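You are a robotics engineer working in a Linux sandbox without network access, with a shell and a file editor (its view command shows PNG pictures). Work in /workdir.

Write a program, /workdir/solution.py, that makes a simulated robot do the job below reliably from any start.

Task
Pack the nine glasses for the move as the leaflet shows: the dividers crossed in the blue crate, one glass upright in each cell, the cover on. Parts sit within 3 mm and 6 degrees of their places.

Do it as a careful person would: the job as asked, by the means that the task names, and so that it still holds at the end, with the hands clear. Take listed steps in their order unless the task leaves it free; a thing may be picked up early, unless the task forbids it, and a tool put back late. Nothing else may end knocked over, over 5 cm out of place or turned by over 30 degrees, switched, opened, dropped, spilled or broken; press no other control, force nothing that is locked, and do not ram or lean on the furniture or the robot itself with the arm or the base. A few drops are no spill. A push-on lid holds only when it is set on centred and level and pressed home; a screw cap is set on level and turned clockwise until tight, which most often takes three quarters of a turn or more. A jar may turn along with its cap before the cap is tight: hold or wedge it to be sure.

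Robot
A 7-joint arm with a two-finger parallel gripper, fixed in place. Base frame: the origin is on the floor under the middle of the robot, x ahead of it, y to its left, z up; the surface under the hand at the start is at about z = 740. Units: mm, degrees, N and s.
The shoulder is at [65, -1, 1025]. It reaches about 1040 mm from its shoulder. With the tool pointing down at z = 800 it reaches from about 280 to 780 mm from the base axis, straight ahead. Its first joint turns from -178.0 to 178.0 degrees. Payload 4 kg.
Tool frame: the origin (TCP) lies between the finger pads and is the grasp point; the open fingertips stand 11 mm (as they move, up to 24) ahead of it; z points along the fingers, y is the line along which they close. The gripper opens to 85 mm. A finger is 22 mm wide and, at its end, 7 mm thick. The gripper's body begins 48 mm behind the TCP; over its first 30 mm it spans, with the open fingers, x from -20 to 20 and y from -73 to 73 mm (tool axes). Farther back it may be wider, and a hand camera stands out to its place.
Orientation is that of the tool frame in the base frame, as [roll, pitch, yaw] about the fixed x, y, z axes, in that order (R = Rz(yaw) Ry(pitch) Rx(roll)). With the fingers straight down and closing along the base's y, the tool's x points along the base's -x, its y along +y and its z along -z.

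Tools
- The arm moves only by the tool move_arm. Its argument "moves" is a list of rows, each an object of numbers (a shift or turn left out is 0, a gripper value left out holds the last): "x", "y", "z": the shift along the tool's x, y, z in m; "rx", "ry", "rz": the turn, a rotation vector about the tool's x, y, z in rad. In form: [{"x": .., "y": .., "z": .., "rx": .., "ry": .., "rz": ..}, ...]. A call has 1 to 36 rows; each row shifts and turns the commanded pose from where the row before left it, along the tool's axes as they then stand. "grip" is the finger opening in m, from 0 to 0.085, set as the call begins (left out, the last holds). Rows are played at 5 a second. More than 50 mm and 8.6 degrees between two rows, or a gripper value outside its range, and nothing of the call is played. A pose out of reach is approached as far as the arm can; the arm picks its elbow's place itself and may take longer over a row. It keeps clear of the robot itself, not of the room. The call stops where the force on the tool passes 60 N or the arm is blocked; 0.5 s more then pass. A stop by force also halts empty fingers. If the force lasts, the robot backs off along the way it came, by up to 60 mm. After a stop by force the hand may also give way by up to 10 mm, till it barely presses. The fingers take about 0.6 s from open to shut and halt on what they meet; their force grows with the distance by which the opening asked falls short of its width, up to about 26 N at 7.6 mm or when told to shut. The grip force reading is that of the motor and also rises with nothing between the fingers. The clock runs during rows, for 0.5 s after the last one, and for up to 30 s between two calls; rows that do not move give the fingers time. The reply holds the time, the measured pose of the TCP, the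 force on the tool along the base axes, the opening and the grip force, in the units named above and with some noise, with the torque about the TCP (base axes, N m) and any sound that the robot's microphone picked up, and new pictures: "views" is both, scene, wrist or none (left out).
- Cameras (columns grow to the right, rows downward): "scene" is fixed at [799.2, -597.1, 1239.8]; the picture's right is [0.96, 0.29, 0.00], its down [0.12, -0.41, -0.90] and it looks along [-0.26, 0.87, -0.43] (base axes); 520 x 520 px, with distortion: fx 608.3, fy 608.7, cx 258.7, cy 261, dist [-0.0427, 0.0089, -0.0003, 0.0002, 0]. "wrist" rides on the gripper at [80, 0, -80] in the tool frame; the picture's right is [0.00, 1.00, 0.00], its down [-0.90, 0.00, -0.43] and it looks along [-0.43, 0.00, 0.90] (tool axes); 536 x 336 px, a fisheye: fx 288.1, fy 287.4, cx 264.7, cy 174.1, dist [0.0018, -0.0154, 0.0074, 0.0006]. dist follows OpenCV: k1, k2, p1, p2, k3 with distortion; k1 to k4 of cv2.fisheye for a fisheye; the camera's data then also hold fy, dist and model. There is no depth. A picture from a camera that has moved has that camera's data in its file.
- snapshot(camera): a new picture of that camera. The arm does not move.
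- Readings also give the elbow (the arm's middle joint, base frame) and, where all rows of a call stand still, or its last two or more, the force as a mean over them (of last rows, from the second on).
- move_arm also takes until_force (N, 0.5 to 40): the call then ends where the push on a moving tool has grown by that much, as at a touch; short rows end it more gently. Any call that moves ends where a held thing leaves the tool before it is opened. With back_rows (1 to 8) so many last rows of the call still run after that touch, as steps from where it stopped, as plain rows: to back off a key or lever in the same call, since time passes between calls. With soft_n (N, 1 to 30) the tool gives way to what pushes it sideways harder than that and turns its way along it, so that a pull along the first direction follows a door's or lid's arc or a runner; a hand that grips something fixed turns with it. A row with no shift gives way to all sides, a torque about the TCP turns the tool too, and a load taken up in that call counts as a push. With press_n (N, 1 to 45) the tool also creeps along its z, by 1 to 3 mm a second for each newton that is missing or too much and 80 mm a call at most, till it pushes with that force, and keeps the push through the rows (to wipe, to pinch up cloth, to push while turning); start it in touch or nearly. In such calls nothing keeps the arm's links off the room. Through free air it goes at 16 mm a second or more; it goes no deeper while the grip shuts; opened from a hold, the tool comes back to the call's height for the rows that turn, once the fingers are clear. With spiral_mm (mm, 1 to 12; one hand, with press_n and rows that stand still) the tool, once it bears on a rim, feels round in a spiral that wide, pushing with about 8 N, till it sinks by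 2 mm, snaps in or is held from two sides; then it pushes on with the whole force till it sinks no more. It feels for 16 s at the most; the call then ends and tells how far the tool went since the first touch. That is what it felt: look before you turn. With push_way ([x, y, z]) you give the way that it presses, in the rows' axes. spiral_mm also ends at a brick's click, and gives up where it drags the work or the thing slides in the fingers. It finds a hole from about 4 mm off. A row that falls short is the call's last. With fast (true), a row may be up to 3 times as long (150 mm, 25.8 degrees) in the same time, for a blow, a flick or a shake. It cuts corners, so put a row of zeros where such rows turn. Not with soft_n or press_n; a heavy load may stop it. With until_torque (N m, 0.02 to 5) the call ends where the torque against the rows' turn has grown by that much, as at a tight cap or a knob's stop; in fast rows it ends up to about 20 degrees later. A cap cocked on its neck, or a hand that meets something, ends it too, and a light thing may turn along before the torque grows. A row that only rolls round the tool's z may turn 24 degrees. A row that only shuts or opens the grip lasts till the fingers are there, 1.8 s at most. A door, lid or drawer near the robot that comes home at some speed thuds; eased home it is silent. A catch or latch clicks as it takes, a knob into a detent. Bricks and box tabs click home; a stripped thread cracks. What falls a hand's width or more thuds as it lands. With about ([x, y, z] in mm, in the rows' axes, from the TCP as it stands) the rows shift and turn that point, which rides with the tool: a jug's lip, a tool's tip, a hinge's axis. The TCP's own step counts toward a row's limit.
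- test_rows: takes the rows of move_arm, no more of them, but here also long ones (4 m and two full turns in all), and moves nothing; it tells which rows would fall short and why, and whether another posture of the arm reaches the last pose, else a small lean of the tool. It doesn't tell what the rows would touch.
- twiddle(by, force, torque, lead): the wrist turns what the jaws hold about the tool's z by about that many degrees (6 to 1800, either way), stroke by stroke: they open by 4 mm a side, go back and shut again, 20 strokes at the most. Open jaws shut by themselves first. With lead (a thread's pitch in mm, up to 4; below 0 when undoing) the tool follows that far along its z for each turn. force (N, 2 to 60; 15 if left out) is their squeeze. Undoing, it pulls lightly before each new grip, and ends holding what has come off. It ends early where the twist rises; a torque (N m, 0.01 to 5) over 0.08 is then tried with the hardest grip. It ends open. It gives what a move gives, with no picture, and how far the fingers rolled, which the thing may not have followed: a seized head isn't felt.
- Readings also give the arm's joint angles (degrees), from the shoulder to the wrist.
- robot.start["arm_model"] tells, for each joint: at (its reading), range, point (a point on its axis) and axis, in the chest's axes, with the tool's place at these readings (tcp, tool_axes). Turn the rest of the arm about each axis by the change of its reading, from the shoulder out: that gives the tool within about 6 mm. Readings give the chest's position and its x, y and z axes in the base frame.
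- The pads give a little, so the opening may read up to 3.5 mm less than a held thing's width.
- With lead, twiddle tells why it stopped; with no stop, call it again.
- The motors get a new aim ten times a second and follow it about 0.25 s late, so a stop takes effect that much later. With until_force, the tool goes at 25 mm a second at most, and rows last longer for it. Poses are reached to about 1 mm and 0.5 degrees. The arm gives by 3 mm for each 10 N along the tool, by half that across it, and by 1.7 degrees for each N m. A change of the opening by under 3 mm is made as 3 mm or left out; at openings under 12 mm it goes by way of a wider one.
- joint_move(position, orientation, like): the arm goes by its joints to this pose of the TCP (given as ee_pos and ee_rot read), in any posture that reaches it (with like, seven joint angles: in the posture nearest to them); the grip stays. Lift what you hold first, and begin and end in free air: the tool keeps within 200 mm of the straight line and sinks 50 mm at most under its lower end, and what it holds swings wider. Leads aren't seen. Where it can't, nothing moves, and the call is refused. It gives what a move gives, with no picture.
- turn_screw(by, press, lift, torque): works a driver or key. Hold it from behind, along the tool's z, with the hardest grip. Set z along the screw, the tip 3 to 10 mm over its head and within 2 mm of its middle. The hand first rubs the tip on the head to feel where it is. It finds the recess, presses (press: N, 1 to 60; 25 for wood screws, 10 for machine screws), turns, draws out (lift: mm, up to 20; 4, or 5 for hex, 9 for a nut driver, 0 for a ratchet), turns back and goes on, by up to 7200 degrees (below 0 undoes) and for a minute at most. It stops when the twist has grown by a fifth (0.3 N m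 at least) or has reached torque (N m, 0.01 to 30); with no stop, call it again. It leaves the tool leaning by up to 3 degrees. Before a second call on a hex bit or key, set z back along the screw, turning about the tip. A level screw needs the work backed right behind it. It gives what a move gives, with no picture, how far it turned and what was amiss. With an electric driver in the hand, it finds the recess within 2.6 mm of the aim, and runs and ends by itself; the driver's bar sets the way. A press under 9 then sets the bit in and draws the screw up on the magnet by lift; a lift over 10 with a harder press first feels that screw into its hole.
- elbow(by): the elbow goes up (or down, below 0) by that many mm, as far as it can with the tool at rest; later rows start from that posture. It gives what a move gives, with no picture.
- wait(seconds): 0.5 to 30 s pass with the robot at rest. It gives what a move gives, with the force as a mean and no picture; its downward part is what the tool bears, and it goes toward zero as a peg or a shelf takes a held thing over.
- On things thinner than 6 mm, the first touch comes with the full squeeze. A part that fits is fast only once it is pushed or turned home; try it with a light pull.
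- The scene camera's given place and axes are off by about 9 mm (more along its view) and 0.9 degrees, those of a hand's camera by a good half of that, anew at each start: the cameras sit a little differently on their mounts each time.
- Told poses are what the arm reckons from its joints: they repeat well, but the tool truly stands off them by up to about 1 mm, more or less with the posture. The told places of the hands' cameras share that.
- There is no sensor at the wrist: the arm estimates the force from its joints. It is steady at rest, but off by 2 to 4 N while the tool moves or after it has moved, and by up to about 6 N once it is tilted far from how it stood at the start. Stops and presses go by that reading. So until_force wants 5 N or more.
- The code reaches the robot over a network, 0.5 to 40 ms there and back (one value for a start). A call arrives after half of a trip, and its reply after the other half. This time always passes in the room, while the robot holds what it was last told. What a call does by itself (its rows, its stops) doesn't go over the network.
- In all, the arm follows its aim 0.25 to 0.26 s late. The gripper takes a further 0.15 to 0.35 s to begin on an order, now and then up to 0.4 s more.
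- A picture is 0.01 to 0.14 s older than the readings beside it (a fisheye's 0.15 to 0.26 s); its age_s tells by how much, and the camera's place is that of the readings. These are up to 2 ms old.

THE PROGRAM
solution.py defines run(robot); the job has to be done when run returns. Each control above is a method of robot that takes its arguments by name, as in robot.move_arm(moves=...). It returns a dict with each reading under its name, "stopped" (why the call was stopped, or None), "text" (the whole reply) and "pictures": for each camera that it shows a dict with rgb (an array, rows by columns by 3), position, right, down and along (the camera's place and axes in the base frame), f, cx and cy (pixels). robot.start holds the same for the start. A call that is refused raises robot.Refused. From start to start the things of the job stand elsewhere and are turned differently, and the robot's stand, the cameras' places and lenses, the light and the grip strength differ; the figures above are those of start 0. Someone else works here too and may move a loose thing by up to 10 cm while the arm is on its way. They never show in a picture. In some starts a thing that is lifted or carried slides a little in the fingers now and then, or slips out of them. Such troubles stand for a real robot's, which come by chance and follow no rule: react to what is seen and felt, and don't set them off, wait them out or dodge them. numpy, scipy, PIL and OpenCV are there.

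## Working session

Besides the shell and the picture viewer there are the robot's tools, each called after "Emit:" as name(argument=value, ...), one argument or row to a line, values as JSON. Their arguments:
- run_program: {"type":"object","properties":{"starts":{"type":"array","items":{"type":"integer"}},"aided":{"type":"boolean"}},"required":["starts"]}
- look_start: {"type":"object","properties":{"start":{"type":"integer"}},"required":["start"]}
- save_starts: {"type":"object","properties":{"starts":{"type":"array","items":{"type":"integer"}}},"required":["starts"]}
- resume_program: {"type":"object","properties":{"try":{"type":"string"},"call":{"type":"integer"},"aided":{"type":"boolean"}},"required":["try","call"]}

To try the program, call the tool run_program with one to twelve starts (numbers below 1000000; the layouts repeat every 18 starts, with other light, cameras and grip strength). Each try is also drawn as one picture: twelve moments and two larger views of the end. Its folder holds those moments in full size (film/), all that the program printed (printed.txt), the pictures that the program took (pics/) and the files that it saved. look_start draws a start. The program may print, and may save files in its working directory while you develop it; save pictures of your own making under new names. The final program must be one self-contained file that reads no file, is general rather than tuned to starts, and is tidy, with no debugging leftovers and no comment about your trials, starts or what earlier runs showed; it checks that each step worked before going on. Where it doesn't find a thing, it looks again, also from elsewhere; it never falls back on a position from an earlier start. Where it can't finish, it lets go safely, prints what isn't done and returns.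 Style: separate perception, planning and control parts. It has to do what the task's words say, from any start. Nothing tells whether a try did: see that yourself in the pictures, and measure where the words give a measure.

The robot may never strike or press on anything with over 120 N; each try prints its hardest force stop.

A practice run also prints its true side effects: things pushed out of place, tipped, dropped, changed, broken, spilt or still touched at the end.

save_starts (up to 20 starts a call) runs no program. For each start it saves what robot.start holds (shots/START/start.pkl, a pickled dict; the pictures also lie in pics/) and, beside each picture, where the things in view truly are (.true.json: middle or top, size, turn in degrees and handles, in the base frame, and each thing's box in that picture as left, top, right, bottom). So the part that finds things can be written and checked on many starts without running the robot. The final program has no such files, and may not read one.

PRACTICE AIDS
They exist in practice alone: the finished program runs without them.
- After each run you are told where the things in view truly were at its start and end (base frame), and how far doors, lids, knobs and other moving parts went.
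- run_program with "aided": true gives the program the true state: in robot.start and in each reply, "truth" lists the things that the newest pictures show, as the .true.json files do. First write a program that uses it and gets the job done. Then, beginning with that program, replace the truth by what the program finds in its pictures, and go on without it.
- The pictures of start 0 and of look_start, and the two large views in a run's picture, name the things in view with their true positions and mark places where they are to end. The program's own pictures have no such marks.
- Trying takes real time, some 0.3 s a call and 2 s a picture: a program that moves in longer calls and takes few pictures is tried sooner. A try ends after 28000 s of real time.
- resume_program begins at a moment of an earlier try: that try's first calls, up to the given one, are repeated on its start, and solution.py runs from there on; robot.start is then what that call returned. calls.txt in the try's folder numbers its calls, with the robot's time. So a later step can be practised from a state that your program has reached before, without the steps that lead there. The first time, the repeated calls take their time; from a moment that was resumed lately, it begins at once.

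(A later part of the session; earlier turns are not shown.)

```bash
cd /workdir/dev; cat parts/job.py
```

```text
# --------------------------------------------------------------------------------------
# Control: the job
# --------------------------------------------------------------------------------------

class GiveUp(Exception):
    """A step failed again and again."""


def need(condition, trouble):
    if not condition:
        raise Setback(trouble)


def fitted(fit, least, trouble):
    need(fit.match > least, trouble)
    return fit.pose


class Job:
    """Packs the crate step by step, and keeps what is known of the things on the bench."""

    def __init__(self, robot):
        self.planner = Planner(robot.start)
        self.arm = Arm(robot, self.planner)
        self.crate = self.cover = self.origin = self.divider_spot = None
        self.dividers, self.seated, self.glasses, self.packed = [], [], [], {}
        self.attempt = 0
        self.steps = [("readying the arm", partial(self.arm.unwind, self.rim + HOME_HEIGHT)),
                      ("finding the crate", self.locate_crate)]
        self.steps += [(f"divider {k + 1}", partial(self.set_divider, *seat)) for k, seat in enumerate(DIVIDER_SEATS)]
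        self.steps += [(f"glass {k + 1}", partial(self.pack_glass, k)) for k in range(len(GLASS_SEATS))]
        self.steps += [("checking the cells", self.check_cells), ("the cover", self.put_cover)]

    def work(self):
        while self.steps:
            name, step = self.steps[0]
            for self.attempt in range(10):
                try:
                    step()
                    break
                except Setback as setback:
                    print(f"{name}: {setback}")
                    self.let_go()
            else:
                raise GiveUp(name)
            self.steps.pop(0)

    @property
    def rim(self):
        return TABLE_GUESS + BOARD_THICKNESS + RIM_HEIGHT if self.crate is None else self.crate.p[2]

    @property
    def board(self):
        return self.rim - RIM_HEIGHT

    @property
    def all_dividers(self):
        return self.seated + [divider for divider, _ in self.dividers]

    @property
    def all_glasses(self):
        return self.glasses + list(self.packed.values())

    def obstacles(self, but=None):
        """Points on the things that the hand has to keep off."""
        things = [(CRATE, self.crate), (CRATE_WALLS, self.crate)] + [(GLASS, glass) for glass in self.all_glasses]
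        things += [(DIVIDER, divider) for divider in self.all_dividers]
        if self.cover is not None:
            things += [(COVER, self.cover), (KNOB, self.cover)]
        return np.concatenate([pose(solid.points[::3 if solid in (GLASS, DIVIDER) else 1])
                               for solid, pose in things if pose is not but])

    # Looking round

    def go(self, goal, opening):
        """Takes the empty hand to a pose, over everything on the bench."""
        if self.arm.contorted:
            self.arm.unwind(self.rim + HOME_HEIGHT)
        self.arm.travel(goal, self.rim + CLEAR_HEIGHT + 35, opening)
        return self.arm.view()

    def look(self, target, distance, heading, tilt=25):
        """A view of a point; each new attempt at a step takes it from a little elsewhere."""
        aside = 10 * min(self.attempt, 3) * direction(140 * self.attempt)
        return self.go(self.planner.viewpoint(target + aside, distance, heading, tilt, self.arm.seat), END_OPENING)

    def look_down(self, spots, distance=300):
        return [self.look(self.crate([x, y, 0]), distance, self.crate.yaw + 90) for x, y in spots]

    def search_crate(self):
        """Looks for the crate where the fixed camera shows blue, and else all over the bench."""
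        spots = [spot_crate(self.arm.view("scene"), self.rim)]
        spots += [(self.planner.shoulder + 520 * direction(angle)) * [1, 1, 0] + self.rim * UP for angle in (0, 45, 90, -45)]
        for spot in spots:
            for _ in range(2):
                if spot is not None:
                    view = self.look(spot, 330, self.planner.bearing(spot))
                    crate = find_crate(view, self.rim)
                    if crate is not None:
                        return crate, view
                    spot = spot_crate(view, self.rim)
        raise Setback("the crate is not in sight")

    def locate_crate(self):
        """Finds the crate and the side of its rack, calibrates the hand's camera and surveys the bench."""
        crate, overview = self.search_crate()
        bearing = self.planner.bearing(crate.p)
        views = [overview] + [self.look(crate.p + aside * direction(bearing + 90), distance, bearing + turn, tilt)
                              for turn, distance, tilt, aside in CALIBRATION_VIEWS]
        right = bearing - 90 + wrap(crate.yaw - bearing, 90)
        for turn in (0, 180, 90, -90):
            self.crate = level(crate.p, right + turn)
            rack = self.look_down(RACK_SPOTS)
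            self.arm.mount, self.crate, matches = calibrate(views + rack, self.crate)
            need(np.median(matches) > 0.7, "the views of the crate do not agree")
            rack.append(overview)
            self.dividers = [(divider, slots_up(rack, divider)) for divider in find_dividers(rack, self.crate)]
            if len(self.dividers) >= 4:
                self.note_bench(rack + self.look_down(BENCH_SPOTS))
                return
        raise Setback("the dividers are not in sight")

    def note_bench(self, views):
        self.glasses = find_glasses(views, self.crate)
        self.cover = find_cover(views, self.crate)

    def check_crate(self):
        """A view of the crate from above, in which it is found anew."""
        view, = self.look_down([(0, -20)], 260)
        crate = refit_crate([view], self.crate) or find_crate(view, self.rim) or self.search_crate()[0]
        self.crate = level(crate.p, self.crate.yaw + wrap(crate.yaw - self.crate.yaw, 90)).at_height(self.rim)
        return view

    # Taking and putting down

    def surround(self, grasp, opening, rise):
        """Goes round a part with the open fingers."""
        self.origin = grasp, opening, rise
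        self.arm.settle(grasp.backed(min(np.linalg.norm(grasp.p - self.arm.pose.p), 50)), 0.6)
        need(not self.arm.touch(grasp), "the fingers met something on their way to the part")

    def carry(self, goal):
        self.arm.travel(goal, self.arm.pose.p[2] + self.origin[2])

    def align(self, seat, held, hover, measure, in_crate=True):
        """Steers the held part over its seat; gives the tool pose at which it will sit there."""
        for _ in range(3):
            view = self.arm.view()
            if in_crate:
                crate = refit_crate([view], self.crate)
                need(crate is not None, "the crate is not where it was")
                self.crate = crate
            part = fitted(measure([view], view.tool @ held), 0.3, "the part does not sit in the fingers as it did")
            held = view.tool.inverse() @ part
            goal = self.crate @ seat @ part.inverse() @ self.arm.pose
            error = self.arm.pose.inverse() @ goal.raised(hover)
            self.arm.settle(goal.raised(hover))
            if np.linalg.norm(error.p) < 3 and error.angle < 2:
                break
        return goal

    def lower(self, goal, slide):
        """Lowers the held part until it rests, and lets go; it may have slid down in the fingers by up to slide."""
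        self.arm.touch(goal.raised(-6))
        if self.arm.pose.p[2] - goal.p[2] > 3:
            self.arm.move(self.arm.pose.raised(4))
            self.arm.touch(goal.raised(-6))
        need(self.arm.pose.p[2] - goal.p[2] < slide, "the part does not go all the way down")
        self.arm.open(self.origin[1])

    def let_go(self):
        """Puts back what the hand holds, or else sets it down where it is, and draws the hand back."""
        arm = self.arm
        if arm.width is not None:
            grasp, _, rise = self.origin
            with suppress(Setback):
                arm.travel(grasp.raised(min(rise, 60)), grasp.p[2] + rise)
        if arm.width is not None:
            with suppress(Setback):
                arm.touch(arm.pose.at_height(self.origin[0].p[2] - 4))
        with suppress(Setback):
            if self.origin is not None and arm.opening < self.origin[1] - 3:
                arm.open(self.origin[1])
            if arm.pose.p[2] < self.rim + CLEAR_HEIGHT + 30:
                arm.move(arm.pose.backed(50), step=20.0)

    # The dividers

    def divider_in(self, seat):
        """The divider in or near a place, seen from straight above and from the side, and whether it sits there."""
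        place = self.crate @ seat
        heading = self.planner.outwards(place.p, place.yaw, 180)
        fit = fit_divider_top([self.look(place([0, aside, 0]), 220, heading, 10) for aside in (0, 80)], place)
        if fit.match < 0.45:
            return None, False
        error = place.inverse() @ fit.pose
        return fit.pose, np.linalg.norm(error.p) < 3 and error.angle < 3

    def search_divider(self):
        """Looks for a divider in any attitude: where the last one was handled, then at the crate and at the rack."""
        self.dividers = [item for item in self.dividers if on_edge(item[0])]
        for spot in (self.divider_spot, self.crate([40, 0, 0]), self.crate([200, 0, 0])):
            if spot is not None and len(self.all_dividers) < len(DIVIDER_SEATS):
                x, y, _ = self.crate.inverse()(spot)
                views = self.look_down([(x - 110, y - 45), (x, y), (x + 110, y - 45)], 260)
                if stray := find_stray_divider(views, spot, self.all_dividers, self.board):
                    self.dividers.append((stray, slots_up(views, stray)))
                    return

    def fetch_divider(self, up):
        """Takes a divider with its slots up or down; gives how it sits in the hand."""
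        for _ in range(5):
            if held := self.advance_divider(up):
                return held
            self.search_divider()
        raise Setback("the divider does not come to stand")

    def advance_divider(self, up):
        """Brings a fallen divider a step on, or else takes a standing one; gives None if none is held yet."""
        order = sorted(self.dividers, key=lambda item: (on_edge(item[0]), np.linalg.norm(item[0].p - self.crate.p)))
        if order and not on_edge(order[0][0]):
            self.search_cover()
        for divider, slots in order:
            around = self.obstacles(but=divider), self.crate
            flat = lying_frame(divider, flip=slots != up)
            if on_edge(divider):
                if slots == up and (grasp := self.planner.divider_grasp(divider, *around)):
                    return self.grip_divider(divider, grasp, up)
            elif way := self.planner.steepening(divider, *around):
                return self.push_divider(divider, way)
            elif way := self.planner.righting(divider, *around):
                return self.right_divider(divider, way)
            elif plan := self.planner.scooping(flat, self.cover, *around):
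                return self.scoop_divider(divider, *plan)
            elif plan := self.planner.laying_out(flat, self.cover, *around):
                return self.lay_out_divider(divider, *plan)
            elif way := self.planner.dragging(flat, *around):
                return self.drag_divider(divider, way)
        raise Setback("no divider that can be taken is in sight")

    def approach_divider(self, divider, grasp, opening, back):
        """Goes to just before a divider, whose place is not known from then on; gives a view of it."""
        self.dividers = [item for item in self.dividers if item[0] is not divider]
        self.divider_spot = divider.p
        return self.go(grasp.backed(back), opening)

    def grip_divider(self, divider, grasp, up):
        """Takes a standing divider and sets it level, which frees it if it was wedged."""
        view = self.approach_divider(divider, grasp, DIVIDER_OPENING, 90)
        seen = fitted(fit_divider([view], divider), 0.6, "the divider has moved")
        need(slots_up([view], seen) == up, "the divider's slots point the wrong way")
        self.surround(seen @ divider.inverse() @ grasp, DIVIDER_OPENING, DIVIDER_RISE)
        self.arm.shut(DIVIDER_THICKNESS)
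        held = self.arm.pose.inverse() @ seen
        levelled = level(seen.p, seen.yaw).raised(DIVIDER_LENGTH / 2 * abs(seen.R[2, 0]))
        self.arm.move(levelled @ held.inverse(), step=10.0)
        return held

    def right_divider(self, divider, way):
        """Tips a leaning divider upright and leaves it standing."""
        self.approach_divider(divider, way[0], DIVIDER_OPENING, 50)
        self.surround(way[0], DIVIDER_OPENING, 0)
        self.arm.move(*way[1:], step=2.0)
        self.arm.open(0.0)
        self.arm.open(DIVIDER_OPENING)
        self.arm.move(self.arm.pose.backed(50), step=20.0)

    def push_divider(self, divider, way):
        """Pushes the foot of a leaning divider along with the shut fingers."""
        self.approach_divider(divider, way[0], 0.0, 60)
        self.surround(way[0], 0.0, 0)
        self.arm.touch(way[1])
        self.arm.move(way[0], way[0].backed(60), step=20.0)

    def drag_divider(self, divider, way):
        """Presses the shut fingers on a fallen divider and drags it along."""
        self.approach_divider(divider, way[0], 0.0, 40)
        need(self.arm.touch(way[0].backed(-8)), "the divider has moved")
        self.arm.move(self.arm.pose.shifted(way[1].p - way[0].p), step=2.0, press_n=5)
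        self.arm.move(self.arm.pose.backed(50), step=20.0)

    def surround_flat(self, divider, grasp, opening, rise):
        view = self.approach_divider(divider, grasp, opening, 60)
        seen = fitted(fit_flat_divider([view], divider), 0.4, "the divider has moved")
        self.surround(seen @ divider.inverse() @ grasp, opening, rise)

    def lay_out_divider(self, divider, grasp, goal):
        """Takes a fallen divider across its long edges and lays it on the cover, with its top edge overhanging."""
        self.surround_flat(divider, grasp, FLAT_OPENING, lift(divider, 5, self.crate))
        self.arm.shut(DIVIDER_HEIGHT)
        self.carry(goal.raised(45))
        fit = fit_cover([self.arm.view()], self.cover, (4, 4, 0, 0, 0, 3), (12, 5, 2))
        goal = fitted(fit, 0.22, "the cover has moved") @ self.cover.inverse() @ goal
        self.divider_spot = goal.p
        self.arm.settle(goal.raised(15))
        self.lower(goal, 10)
        self.arm.move(self.arm.pose.backed(50), step=20.0)

    def scoop_divider(self, divider, grasp, goal, upright):
        """Lifts the overhanging edge of a divider on one finger, stands it on the cover and takes it deeper."""
        self.surround_flat(divider, grasp, SCOOP_OPENING, 70)
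        self.arm.move(self.arm.pose.raised(8), step=3.0)
        self.arm.shut(DIVIDER_THICKNESS)
        self.arm.move(self.arm.pose.raised(25), goal.raised(35), step=15.0)
        self.arm.settle(goal.raised(35))
        need(self.arm.touch(goal.raised(-6)), "the divider does not come to stand on the cover")
        self.arm.open(DIVIDER_OPENING)
        self.surround(self.arm.pose.at_height(upright.p[2] + DIVIDER_HEIGHT / 2 - 8), DIVIDER_OPENING, 50)
        self.arm.shut(DIVIDER_THICKNESS)
        return self.arm.pose.inverse() @ upright

    def set_divider(self, seat, up):
        if self.attempt:
            self.check_crate()
            divider, seated = self.divider_in(seat)
            if seated:
                self.seated.append(divider)
                return
            if divider is None:
                self.search_divider()
            else:
                self.dividers.append((divider, up))
        held = self.fetch_divider(up)

        seat = self.planner.turned_seat(self.crate, seat, held, (0, 180), DIVIDER_RISE)
        need(seat is not None, "the divider's place is out of reach")
        self.carry((self.crate @ seat @ held.inverse()).raised(DIVIDER_HOVER))
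        self.lower(self.align(seat, held, DIVIDER_HOVER, fit_divider), 14)
        self.arm.move(self.arm.pose.backed(50), step=20.0, rest=0)
        divider, seated = self.divider_in(seat)
        need(seated, "the divider does not sit in its place")
        self.seated.append(divider)

    # The glasses

    def replace_glass(self, old, *new):
        self.glasses = [glass for glass in self.glasses if glass is not old] + list(new)

    def close_in(self, glass, grasp, opening, back):
        """Goes to just before a grasp and finds the glass there; gives None if it lies the other way round."""
        view = self.go(grasp.backed(back), opening)
        fit = fit_glass([view], glass, self.board, 6, (12, 5, 2), trust=0.12)
        seen = fitted(fit, 0.55 if stands(glass) else 0.4, "the glass has moved")
        self.replace_glass(glass, seen)
        need(not stray_glass(view, self.all_glasses, seen.p), "another glass has come near")
        return seen if seen.R[:, 2] @ glass.R[:, 2] > 0 else None

    def recount(self):
        """Looks anew which cells hold a glass, and where the other glasses are."""
        view = self.check_crate()
        fits = {cell: fit_rim([view], self.crate @ seat) for cell, seat in enumerate(GLASS_SEATS)}
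        self.packed = {cell: fit.pose for cell, fit in fits.items() if fit.match > 0.55}
        self.note_bench([view] + self.look_down(BENCH_SPOTS))

    def pack_glass(self, cell):
        if self.attempt:
            self.recount()
        if cell in self.packed:
            self.centre_glass(self.check_crate(), cell)
        else:
            self.fill_cell(cell)

    def fill_cell(self, cell):
        for _ in range(6):
            if self.advance_glass(cell):
                return
        raise Setback("the glass does not come to stand")

    def advance_glass(self, cell):
        """Packs a standing glass, or else brings a lying one a step on; tells whether the cell is filled."""
        for glass in sorted(self.glasses, key=lambda pose: (not stands(pose), np.linalg.norm(pose.p - self.crate.p))):
            around = self.obstacles(but=glass), self.crate
            if stands(glass):
                if grasp := self.planner.glass_grasp(glass, GLASS_SEATS[cell], *around):
                    self.insert_glass(glass, grasp, cell)
                    return True
            elif plan := self.planner.standing_up(glass, *around):
                return self.stand_up(glass, *plan)
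            elif plan := self.planner.bringing_over(glass, *around):
                return self.bring_over(glass, *plan)
        raise Setback("no glass that can be taken is in sight")

    def take_glass(self, glass, grasp, opening, width, rise):
        """Goes round a glass on the bench, makes sure that it is still there and shuts the fingers."""
        self.surround(grasp, opening, rise)
        seen = fitted(fit_resting_glass([self.arm.view()], glass), 0.25, "the glass is not between the fingers")
        need(np.linalg.norm(seen.p - glass.p) < 6, "the glass has moved")
        self.arm.shut(width)

    def hold_glass(self, guess):
        """Where a glass that still rests on the bench sits in the fingers that have shut on it."""
        view = self.arm.view()
        seen = fitted(fit_resting_glass([view], guess), 0.25, "the glass is not between the fingers")
        return view.tool.inverse() @ seen

    def insert_glass(self, glass, grasp, cell):
        seen = self.close_in(glass, grasp, GLASS_OPENING, 50)
        rise = lift(seen, GLASS_HEIGHT / 2, self.crate)
        self.take_glass(seen, grasp.shifted(seen.p - glass.p), GLASS_OPENING, 2 * GLASS_RADIUS, rise)
        held = self.hold_glass(level(seen.p, grasp.heading))
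        self.replace_glass(seen)

        seat = self.planner.turned_seat(self.crate, GLASS_SEATS[cell], held, DIAGONALS, GLASS_HOVER)
        need(seat is not None, "the cell is out of reach")
        self.carry((self.crate @ seat @ held.inverse()).raised(GLASS_HOVER))
        self.lower(self.align(seat, held, GLASS_HOVER, fit_held_glass), 15)
        self.arm.move(self.arm.pose.backed(75), rest=3)
        self.centre_glass(self.arm.view(), cell)

    def note_cell(self, views, cell):
        """Finds the glass in a cell; gives the shift that would take it to the middle."""
        place = self.crate @ GLASS_SEATS[cell]
        self.packed[cell] = fitted(fit_rim(views, place), 0.5, "no glass stands in the cell")
        return place.p - self.packed[cell].p

    def centre_glass(self, view, cell):
        """Checks a glass in its cell, and sets it nearer to the middle if it is off."""
        for tolerance in (1.5, 1.5, 2.0, np.inf):
            self.crate = refit_crate([view], self.crate) or self.crate
            shift = self.note_cell([view], cell)
            if np.linalg.norm(shift) < tolerance:
                return
            view = self.shift_glass(cell, shift)

    def shift_glass(self, cell, shift):
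        """Lifts a glass off the floor of its cell and sets it down again; gives a view of it there."""
        glass = self.packed[cell]
        grasp = self.planner.glass_grasp(glass, GLASS_SEATS[cell], self.obstacles(but=glass), self.crate)
        need(grasp is not None, "there is no room to take the glass again")
        self.go(grasp.backed(50), GLASS_OPENING)
        self.surround(grasp, GLASS_OPENING, 10)
        self.arm.shut(2 * GLASS_RADIUS)
        self.arm.move(grasp.raised(5), step=10.0)
        self.arm.settle(grasp.shifted(shift).raised(5))
        self.lower(grasp.shifted(shift), 15)
        self.arm.move(self.arm.pose.backed(75), rest=3)
        return self.arm.view()

    def bring_over(self, glass, grasp, opening, place):
        """Lays a lying glass on the free stage beside the crate, with its mouth towards the crate."""
        seen = self.close_in(glass, grasp, opening, 70)
        if seen is not None:
            width = GLASS_HEIGHT if opening == END_OPENING else GLASS_RADIUS + GLASS_FOOT
            self.take_glass(seen, seen @ glass.inverse() @ grasp, opening, width, lift(seen, GLASS_RADIUS, self.crate))
            goal = place @ glass.inverse() @ grasp
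            self.carry(goal.raised(20))
            self.lower(goal, 15)
            self.arm.move(self.arm.pose.backed(50), step=20.0)
            self.replace_glass(seen, place)

    def stand_up(self, glass, grasp, upright):
        """Takes a lying glass aslant, turns it by a quarter turn and stands it where it lay."""
        seen = self.close_in(glass, grasp, GLASS_OPENING, 60)
        if seen is not None:
            self.take_glass(seen, seen @ glass.inverse() @ grasp, GLASS_OPENING, GLASS_RADIUS + GLASS_FOOT, 45)
            held = self.hold_glass(seen)
            self.carry((upright @ held.inverse()).raised(15))
            self.lower(self.align(self.crate.inverse() @ upright, held, 15, fit_held_glass, in_crate=False), 15)
            self.arm.move(self.arm.pose.backed(60), step=20.0)
            self.replace_glass(seen, upright)

    def check_cells(self):
        """Looks at the filled crate from both sides; packs a cell that is empty and centres a glass that is off."""
        if self.attempt:
            self.recount()
        for cell in range(len(GLASS_SEATS)):
            if cell not in self.packed:
                self.fill_cell(cell)
        views = [self.look(self.crate.p, 230, self.planner.bearing(self.crate.p) + turn) for turn in (-90, 90)]
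        self.crate = refit_crate(views, self.crate) or self.crate
        shifts = [self.note_cell(views, cell) for cell in range(len(GLASS_SEATS))]
        for cell, shift in enumerate(shifts):
            if np.linalg.norm(shift) > 2.2:
                self.centre_glass(self.shift_glass(cell, shift), cell)

    # The cover

    def cover_offset(self):
        """Looks across the crate from two corners; tells how the cover sits off its place, or None if it is not there."""
        heading = self.planner.outwards(self.crate.p, self.crate.yaw + 45, 90)
        views = [self.look(self.crate.p, 300, heading + turn, -10) for turn in (-90, 90)]
        self.crate = refit_crate(views, self.crate, 0.15) or self.crate
        fit = fit_cover(views, self.crate @ COVER_PLACE, (3, 3, 3, 2, 2, 3), (10, 5, 2))
        if fit.match < 0.5:
            return None
        self.cover = fit.pose
        return (self.crate @ COVER_PLACE).inverse() @ fit.pose

    def search_cover(self):
        near = (300, -60) if self.cover is None else self.crate.inverse()(self.cover.p)[:2]
        self.cover = (find_cover(self.look_down([np.add(near, shift) for shift in ((-70, 0), (70, 0))]), self.crate)
                      or find_cover(self.look_down(BENCH_SPOTS + RACK_SPOTS), self.crate))
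        need(self.cover is not None, "the cover is not in sight")

    def take_cover(self):
        """Takes the cover by its knob; gives how it sits in the hand."""
        grasp = self.planner.cover_grasp(self.cover, self.crate)
        need(grasp is not None, "the cover is out of reach")
        view = self.go(grasp.backed(45), KNOB_OPENING)
        seen = fitted(fit_cover([view], self.cover, (6, 6, 2, 1, 1, 5), (12, 5, 2)), 0.5, "the cover has moved")
        rise = lift(seen, COVER_HEIGHT, self.crate)
        self.surround(seen @ self.cover.inverse() @ grasp, KNOB_OPENING, rise)
        self.arm.shut(2 * KNOB_RADIUS)
        return self.arm.pose.inverse() @ seen

    def put_cover(self):
        offset = self.cover_offset() if self.attempt else None
        if offset is None or offset.p[2] > 6:
            if self.attempt or self.cover is None:
                self.search_cover()
            held = self.take_cover()
            seat = self.planner.turned_seat(self.crate, COVER_PLACE, held, (0, 90, 180, 270), COVER_HOVER)
            need(seat is not None, "the cover's place is out of reach")
            self.carry((self.crate @ seat @ held.inverse()).raised(COVER_HOVER))
            self.lower(self.align(seat, held, COVER_HOVER, fit_held_cover, in_crate=False), 10)
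            self.arm.move(self.arm.pose.backed(60), step=20.0)
            offset = self.cover_offset()
        for tolerance in (1.5, 1.8, 2.2):
            need(offset is not None and offset.p[2] < 3, "the cover does not sit on the crate")
            if np.linalg.norm(offset.p[:2]) < tolerance and offset.angle < 3:
                return
            self.shift_cover(self.crate @ COVER_PLACE @ self.cover.inverse())
            offset = self.cover_offset()
        need(offset is not None and np.linalg.norm(offset.p) < 3, "the cover does not sit on the crate")

    def shift_cover(self, change):
        """Lifts the cover off its ledge and sets it down again, moved by a small change."""
        self.take_cover()
        grasp = self.origin[0]
        self.arm.move(grasp.raised(6), step=10.0)
        self.arm.settle((change @ grasp).raised(6))
        self.lower(change @ grasp, 10)
        self.arm.move(self.arm.pose.backed(60), step=20.0)


def run(robot):
    job = Job(robot)
    try:
        job.work()
        print("The crate is packed.")
    except (GiveUp, robot.Refused):
        with suppress(robot.Refused):
            job.let_go()
        print("Not done:", ", ".join(name for name, _ in job.steps))
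```

```bash
cd /workdir/dev; cat parts/head.py parts/consts.py parts/geom.py parts/shapes.py parts/camera.py
```

```text
"""Packs nine glasses into a crate: two pairs of crossed dividers, one glass to each cell, then the cover."""

from contextlib import suppress
from functools import partial
from itertools import product

import cv2
import numpy as np
from scipy import ndimage
from scipy.optimize import differential_evolution, least_squares
from scipy.spatial.transform import Rotation

# Sizes of the kit, in mm.
TABLE_GUESS = 740.0
BOARD_THICKNESS = 12.0
RIM_HEIGHT, RIM_HALF, BASE_HALF = 52.4, 90.85, 93.0
LEDGE_DEPTH, LEDGE_HALF = 20.7, 99.75
FLOOR_DEPTH = 47.4
CELL_PITCH, GLASS_PITCH = 59.0, 59.3
DIVIDER_LENGTH, DIVIDER_HEIGHT, DIVIDER_THICKNESS, DIVIDER_CUT = 173.0, 50.0, 4.0, 4.0
GLASS_LIP, GLASS_RADIUS, GLASS_FOOT, GLASS_HEIGHT = 24.7, 24.4, 22.8, 77.5
COVER_HALF, COVER_HEIGHT, COVER_SEAT = 96.6, 56.0, 37.6
KNOB_RADIUS, KNOB_STEM, KNOB_HEIGHT = 18.45, 15.2, 28.0

# The room round the crate, in mm along its axes (x towards the rack), and what stands in it.
BENCH_LOW, BENCH_HIGH = np.array([-575.0, -600.0]), np.array([700.0, 280.0])
STAGE_MIDDLE, STAGE_HALF = np.array([-260.0, 0.0]), np.array([60.0, 100.0])
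CLEAR_HEIGHT = 44.0

# How far the parts are lifted, and how far over their seats they are lined up.
DIVIDER_RISE, DIVIDER_HOVER = CLEAR_HEIGHT + RIM_HEIGHT, DIVIDER_HEIGHT + 10
GLASS_HOVER = CLEAR_HEIGHT + FLOOR_DEPTH
COVER_HOVER = CLEAR_HEIGHT + COVER_HEIGHT - COVER_SEAT

# The arm's plain posture (its joints from the second on), and how far over the crate's rim the hand then stands.
PLAIN_POSTURE, HOME_HEIGHT = (15.0, 0.0, 95.0, 0.0, 70.0, 0.0), 200.0

# The leans of the fingers that a grasp may have, and the turns at which they fit between packed glasses.
TILTS, DIAGONALS = (0, 6, 12, 18), (45, 135, 225, 315)

# Finger openings for going round each part.
DIVIDER_OPENING, FLAT_OPENING, SCOOP_OPENING, GLASS_OPENING, END_OPENING, KNOB_OPENING = 18.0, 58.0, 66.0, 66.0, 85.0, 62.0

# How far a fallen divider is laid over the cover's edge, so that a finger can get under it.
OVERHANG = 19.0

# A divider's lower edges lie in shade, which makes it look lower than it is by this much.
SHADED_EDGE = 1.4

# Views of the crate for calibration (turn, distance, tilt, offset to the side), and spots to look down on.
CALIBRATION_VIEWS = [(120, 200, 25, 0), (60, 200, 0, 0), (0, 260, 25, 90), (0, 260, 25, -90), (-60, 200, 0, 0),
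                     (-120, 200, 25, 0)]
RACK_SPOTS = [(130, -45), (250, -45)]
BENCH_SPOTS = [(260, -90), (200, 90), (0, -110), (-200, 90), (-260, -110), (-420, 90), (-460, -100)]
# --------------------------------------------------------------------------------------
# Geometry
# --------------------------------------------------------------------------------------

UP = np.array([0.0, 0.0, 1.0])


def wrap(angle, period=360.0):
    return (angle + period / 2) % period - period / 2


def angle_of(vector):
    return np.degrees(np.arctan2(vector[1], vector[0]))


def unit(vector):
    return vector / np.linalg.norm(vector, axis=-1, keepdims=True)


def direction(angle):
    return turn_z(angle)[:, 0]


def turn_z(angle):
    c, s = np.cos(np.radians(angle)), np.sin(np.radians(angle))
    return np.array([[c, -s, 0], [s, c, 0], [0, 0, 1.0]])


def turn_by(degrees):
    return Rotation.from_rotvec(np.radians(degrees)).as_matrix()


class Pose:
    """A rigid placement: axes R and origin p."""

    def __init__(self, R, p):
        self.R, self.p = np.array(R, float), np.array(p, float)

    def __matmul__(self, other):
        return Pose(self.R @ other.R, self.R @ other.p + self.p)

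    def __call__(self, points):
        return np.asarray(points, float) @ self.R.T + self.p

    def inverse(self):
        return Pose(self.R.T, -self.R.T @ self.p)

    def shifted(self, shift):
        return Pose(self.R, self.p + shift)

    def raised(self, rise):
        return self.shifted(rise * UP)

    def at_height(self, z):
        return self.raised(z - self.p[2])

    def backed(self, distance):
        """For a tool pose: drawn back along the fingers."""
        return self.shifted(-distance * self.R[:, 2])

    def nudged(self, change):
        """Shifted by change[:3] along, and turned by change[3:] about, its own axes."""
        return self @ Pose(turn_by(change[3:]), change[:3])

    @property
    def angle(self):
        return np.degrees(Rotation.from_matrix(self.R).magnitude())

    @property
    def yaw(self):
        return angle_of(self.R[:, 0])

    @property
    def heading(self):
        """For a tool pose: the side on which the hand's camera stands."""
        return angle_of([self.R[0, 0] - self.R[1, 1], self.R[1, 0] + self.R[0, 1]])

    @property
    def lean(self):
        """For a tool pose: the turn that takes the fingers from straight down to where they point."""
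        return Rotation.from_matrix(self.R @ tool_pose(self.p, self.heading).R.T).as_rotvec(degrees=True)


def level(point, yaw=0.0):
    return Pose(turn_z(yaw), point)


def tool_pose(point, heading, tilt=0.0):
    """The tool pointing down, its fingers leaning towards the heading by tilt."""
    return Pose(turn_z(heading) @ np.diag([1.0, -1.0, -1.0]) @ turn_by([0, tilt, 0]), point)
# --------------------------------------------------------------------------------------
# Shapes of the parts and of the hand
# --------------------------------------------------------------------------------------

class Solid:
    """A convex body given as a stack of rings, whose outline can be looked for in pictures."""

    def __init__(self, rings, spacing, seams=True):
        rings = np.array(rings, float)
        self.corners = rings.reshape(-1, 3)
        self.middle = self.corners.mean(axis=0)
        after = np.roll(rings, -1, axis=1)
        sides = unit(np.cross(after[:-1] - rings[:-1], rings[1:] - rings[:-1]))
        sides *= np.sign(np.sum(sides * (rings[:-1] - self.middle), axis=-1, keepdims=True))
        cap = np.broadcast_to(unit(rings[-1].mean(axis=0) - rings[0].mean(axis=0)), sides[:1].shape)
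        faces = np.concatenate([-cap, sides, cap])
        edges = [(rings, after, faces[:-1], faces[1:])]
        if seams:
            edges.append((rings[:-1], rings[1:], sides, np.roll(sides, 1, axis=1)))
        samples = []
        for group in edges:
            for a, b, left, right in zip(*(part.reshape(-1, 3) for part in group)):
                length = np.linalg.norm(b - a)
                count = max(1, int(round(length / spacing)))
                samples += [(a + (b - a) * (k + 0.5) / count, (b - a) / length, left, right) for k in range(count)]
        self.points, self.tangents, self.left, self.right = np.array(samples).transpose(1, 0, 2)

    def outline(self, eye):
        """Points of the outline as seen from eye, with their tangents and outward directions."""
        sight = unit(self.points - eye)
        on = np.sum(sight * self.left, axis=1) * np.sum(sight * self.right, axis=1) < 0
        on &= np.abs(np.sum(sight * self.tangents, axis=1)) < 0.95
        outward = unit(np.cross(self.tangents[on], sight[on]))
        outward *= np.sign(np.sum(outward * (self.points[on] - self.middle), axis=1, keepdims=True))
        return self.points[on], self.tangents[on], outward


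def rectangle(x, y, z):
    return [(x, y, z), (-x, y, z), (-x, -y, z), (x, -y, z)]


def square(half, z):
    return rectangle(half, half, z)


def circle(radius, z, count=48):
    angles = np.linspace(0, 2 * np.pi, count, endpoint=False)
    return np.column_stack([radius * np.cos(angles), radius * np.sin(angles), np.full(count, float(z))])


def divider_face(y):
    x, z, cut = DIVIDER_LENGTH / 2, DIVIDER_HEIGHT / 2, DIVIDER_CUT
    half = [(x - cut, -z), (x, cut - z), (x, z - cut), (x - cut, z)]
    return [(side * a, y, side * b) for side in (1, -1) for a, b in half]


CRATE = Solid([square(BASE_HALF, -RIM_HEIGHT), square(LEDGE_HALF, -LEDGE_DEPTH - 6),
               square(LEDGE_HALF, -LEDGE_DEPTH), square(RIM_HALF, 0)], 4.0, seams=False)
CRATE_WALLS = Solid([square(RIM_HALF, -depth) for depth in range(45, 0, -7)], 8.0, seams=False)
DIVIDER = Solid([divider_face(-DIVIDER_THICKNESS / 2), divider_face(DIVIDER_THICKNESS / 2)], 1.3)
DIVIDER_TOP = Solid([rectangle(DIVIDER_LENGTH / 2 - 2, DIVIDER_THICKNESS / 2, DIVIDER_HEIGHT / 2 - depth)
                     for depth in (2.3, 2)], 1.3, seams=False)
GLASS = Solid([circle(GLASS_FOOT, -GLASS_HEIGHT / 2), circle(GLASS_RADIUS, GLASS_HEIGHT / 2)], 2.5)
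GLASS_RIM = Solid([circle(GLASS_LIP, GLASS_HEIGHT / 2 - 0.3), circle(GLASS_LIP, GLASS_HEIGHT / 2)], 2.5, seams=False)
COVER = Solid([square(COVER_HALF, -COVER_HEIGHT), square(COVER_HALF, 0)], 4.0)
KNOB = Solid([circle(KNOB_STEM, 0), circle(KNOB_RADIUS, KNOB_HEIGHT - 8), circle(KNOB_RADIUS, KNOB_HEIGHT - 3.4),
              circle(KNOB_STEM, KNOB_HEIGHT)], 2.5, seams=False)


def fingertip(opening):
    """How far the fingertips stand ahead of the tool's origin."""
    return np.sqrt(57.15 ** 2 - (opening / 2 - 5.1) ** 2) - 32.3


def hand_boxes(opening):
    """The hand as boxes (low corner, high corner) in the tool's frame; the fingers come first."""
    half, tip = opening / 2, fingertip(opening)
    right = np.array([[(-11, half, tip - 37), (11, half + 7, tip)],
                      [(-13.5, half, tip - 50), (13.5, half + 16, tip - 32)],
                      [(-19.5, half, tip - 62), (19.5, half + 24, tip - 41)],
                      [(-19.5, half / 2, -50), (19.5, half + 31, tip - 52)]])
    left = np.where([False, True, False], -right[:, ::-1], right)
    body = [[(-20, -half - 31, -80), (20, half + 31, -48)], [(-46, -46, -310), (46, 46, -80)],
            [(-65, -20, -105), (-20, 20, -55)], [(40, -20, -110), (100, 20, -66)],
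            [(40, -48, -165), (92, 48, -130)]]
    return np.concatenate([right, left, body])
# --------------------------------------------------------------------------------------
# Perception: pictures and the fitting of outlines
# --------------------------------------------------------------------------------------

def told_pose(picture):
    axes = np.column_stack([picture["right"], picture["down"], picture["along"]])
    return Pose(Rotation.from_matrix(axes).as_matrix(), picture["position"])


class View:
    """One picture, split into colour channels, with the camera and the hand as they stood.

    seat is the camera's told place on the tool; mount is how far it truly sits off that place.
    """

    def __init__(self, picture, seat, opening, mount):
        self.told = told_pose(picture)
        self.fisheye = picture["model"] == "fisheye"
        self.focal = np.array([picture["f"], picture["fy"]])
        self.centre = np.array([picture["cx"], picture["cy"]])
        self.dist = np.array(picture["dist"])
        self.tool, self.opening = self.told @ seat.inverse(), opening
        self.camera = self.told.nudged(mount) if self.fisheye else self.told
        red, green, blue = balanced(picture["rgb"]).transpose(2, 0, 1)
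        self.light = (red + green + blue) / 3
        self.green = green - (red + blue) / 2
        self.blue = blue - red
        self.brown = red - blue
        self.size = np.array(red.shape[::-1])

    def share(self, channel, blur=1.0):
        """A colour channel as a share of the brightness."""
        return cv2.GaussianBlur(getattr(self, channel), (0, 0), blur) / (cv2.GaussianBlur(self.light, (0, 0), blur) + 15)

    def project(self, points):
        q = (np.asarray(points) - self.camera.p) @ self.camera.R
        r = np.hypot(q[..., 0], q[..., 1]) + 1e-9
        return q[..., :2] * (self.bend(np.arctan2(r, q[..., 2])) / r)[..., None] * self.focal + self.centre

    def bend(self, angle):
        """Distance from the picture's centre, in focal lengths, of a ray at this angle to the axis."""
        k = self.dist
        if self.fisheye:
            s = np.minimum(angle, 1.4) ** 2
            return angle * (1 + s * (k[0] + s * (k[1] + s * (k[2] + s * k[3]))))
        r = np.tan(np.minimum(angle, 1.0))
        return r * (1 + r * r * (k[0] + r * r * k[1]))

    def rays(self, pixels):
        q = (np.asarray(pixels, float) - self.centre) / self.focal
        r = np.hypot(q[..., 0], q[..., 1]) + 1e-9
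        angles = np.linspace(0, 1.4 if self.fisheye else 0.9, 600)
        angle = np.interp(r, self.bend(angles), angles)
        local = np.concatenate([q * (np.sin(angle) / r)[..., None], np.cos(angle)[..., None]], axis=-1)
        return local @ self.camera.R.T

    def on_level(self, pixels, z):
        """Where the rays through these pixels meet the height z."""
        rays = self.rays(pixels)
        return self.camera.p + rays * ((z - self.camera.p[2]) / np.minimum(rays[..., 2:], -1e-3))

    def inside(self, pixels, margin=3):
        return np.all((pixels >= margin) & (pixels <= self.size - 1 - margin), axis=-1)

    def hidden(self, points, margin=1.0):
        """Which of these points the fingers hide."""
        to_tool = self.tool.inverse()
        eye = to_tool(self.camera.p)
        sight = to_tool(points) - eye
        sight = np.where(np.abs(sight) < 1e-6, 1e-6, sight)
        hit = np.zeros(sight.shape[:-1], bool)
        for low, high in hand_boxes(self.opening)[:9]:
            a, b = (low - margin - eye) / sight, (high + margin - eye) / sight
            near, far = np.minimum(a, b).max(axis=-1), np.maximum(a, b).min(axis=-1)
            hit |= (near < far) & (near > 0) & (near < 1)
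        return hit

    def sees(self, points):
        return self.inside(self.project(points)) & ~self.hidden(points)

    def covered(self, bodies):
        """The part of the picture that convex bodies take up, each given by points on it."""
        mask = np.zeros(self.size[::-1], np.uint8)
        for points in bodies:
            outline = np.clip(self.project(points), -2000, 2000)
            cv2.fillConvexPoly(mask, cv2.convexHull(outline.astype(np.int32)), 1)
        return mask > 0

    def read(self, image, points):
        """An image's values at points that lie beyond the hand; not a number where they are out of sight."""
        coarse = np.mgrid[2:self.size[0]:4, 2:self.size[1]:4].T
        blocked = self.hidden(self.camera.p + 400 * self.rays(coarse), 2.0)
        pixels = self.project(points)
        seen = self.inside(pixels) & (sample(blocked.astype(np.float32), (pixels - 2) / 4) == 0)
        return np.where(seen, sample(image, pixels), np.nan)


def balanced(rgb):
    """The picture with its grey surfaces made neutral and its exposure evened out a little."""
    rgb = np.asarray(rgb, np.float32)
    pixels = cv2.blur(rgb, (3, 3))[::3, ::3].reshape(-1, 3)
    pixels = pixels[(pixels.min(axis=1) > 20) & (pixels.max(axis=1) < 245)]
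    casts, cast = np.log(pixels / pixels[:, 1:2]), np.zeros(3, np.float32)
    for tolerance in (0.25, 0.15, 0.1, 0.1):
        grey = casts[np.abs(casts - cast).max(axis=1) < tolerance]
        if len(grey) > 200:
            cast = np.median(grey, axis=0)
    return rgb * np.exp(-cast)


def sample(image, pixels):
    return ndimage.map_coordinates(image, [pixels[..., 1], pixels[..., 0]], order=1, mode="nearest")


def grid(frame, half_x, half_y, step):
    """Points on the frame's plane, in rows along its x axis."""
    x, y = np.meshgrid(np.arange(-half_x, half_x + 0.1, step), np.arange(-half_y, half_y + 0.1, step))
    return frame(np.stack([x, y, 0 * x], axis=-1))


def agreed(layers, least=2):
    """The lowest value that the views give for each point, or zero if too few of them see it."""
    layers = np.array(layers)
    seen = np.isfinite(layers)
    return np.where(seen.sum(axis=0) >= least, np.where(seen, layers, np.inf).min(axis=0), 0).astype(np.float32)


# For each channel: the least fall across a part's outline that counts as an edge, per pixel.
LEAST_FALL = {"blue": 4.0, "brown": 4.0, "green": 1.3, "light": 2.5}


class Edges:
    """The places in one view where the outline of a part was found near where it was expected."""

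    def __init__(self, view, solid, channel, pose, reach):
        points, tangents, outward = solid.outline(pose.inverse()(view.camera.p))
        seen = view.sees(pose(points))
        points, tangents, outward = points[seen], tangents[seen], outward[seen]
        pixels = view.project(pose(points))
        along = unit(view.project(pose(points + 0.1 * tangents)) - pixels)
        across = along[:, ::-1] * [1, -1]
        across *= np.sign(np.sum(across * (view.project(pose(points + 0.1 * outward)) - pixels), axis=1, keepdims=True))
        steps = np.arange(-reach - 3, reach + 3.01, 0.5)
        lines = pixels[:, None] + steps[:, None] * across[:, None]
        profile = sum(sample(getattr(view, channel), lines + side * along[:, None]) for side in (-1, 0, 1)) / 3
        fall = -2 * ndimage.gaussian_filter1d(profile, 1.8, axis=1, order=1, mode="nearest")
        if channel == "light":
            fall = np.abs(fall)
        peaks = (fall >= np.roll(fall, 1, axis=1)) & (fall > np.roll(fall, -1, axis=1)) & (np.abs(steps) <= reach)
        peaks &= (fall > LEAST_FALL[channel]) & view.inside(lines, 2)
        if channel in ("blue", "brown"):
            peaks &= np.roll(profile, 4, axis=1) > 2 * LEAST_FALL[channel]
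            peaks &= np.roll(profile, -5, axis=1) < 0.5 * np.roll(profile, 4, axis=1)
        found = peaks.any(axis=1)
        best = np.argmax(peaks * fall * np.exp(-0.5 * (steps / reach) ** 2), axis=1)[found]
        before, at, after = (fall[found][np.arange(len(best)), best + k] for k in (-1, 0, 1))
        offset = steps[best] + 0.25 * (before - after) / (before - 2 * at + after - 1e-9)
        self.view, self.expected = view, len(points)
        self.points, self.across = points[found], across[found]
        self.pixels = pixels[found] + offset[:, None] * self.across

    def misses(self, pose):
        return np.sum((self.view.project(pose(self.points)) - self.pixels) * self.across, axis=1)


class Fit:
    """Moves a part from a guess until its outline lies on the edges in the views.

    slack tells how far the guess may be off, along and about the part's own axes (mm, degrees; 0 fixes it).
    match is the share of the visible outline that ends on an edge, for the piece in view that fits worst.
    """

    def __init__(self, views, parts, guess, slack, reaches=(8, 4, 2)):
        slack = np.asarray(slack, float)
        free = np.eye(6)[slack > 0] * slack

        def errors(values):
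            pose = guess.nudged(values @ free)
            misses = np.concatenate([edge.misses(pose) for edge in edges]) / scale
            return np.r_[np.sign(misses) * np.sqrt(np.log1p(misses ** 2)) * scale, values]

        values, self.pose = np.zeros(len(free)), guess
        for reach in reaches:
            edges = [Edges(view, solid, channel, self.pose, reach) for view in views for solid, channel in parts]
            scale = max(1.0, reach / 4)
            values = least_squares(errors, values, max_nfev=12, x_scale="jac").x
            self.pose = guess.nudged(values @ free)
        self.edges = edges
        counts = [(np.sum(np.exp(-0.5 * edge.misses(self.pose) ** 2)), edge.expected) for edge in edges]
        counts = np.reshape(counts, (len(views), len(parts), 2)).sum(axis=0)
        self.match = min((hits / expected for hits, expected in counts if expected >= 15), default=0.0)
```

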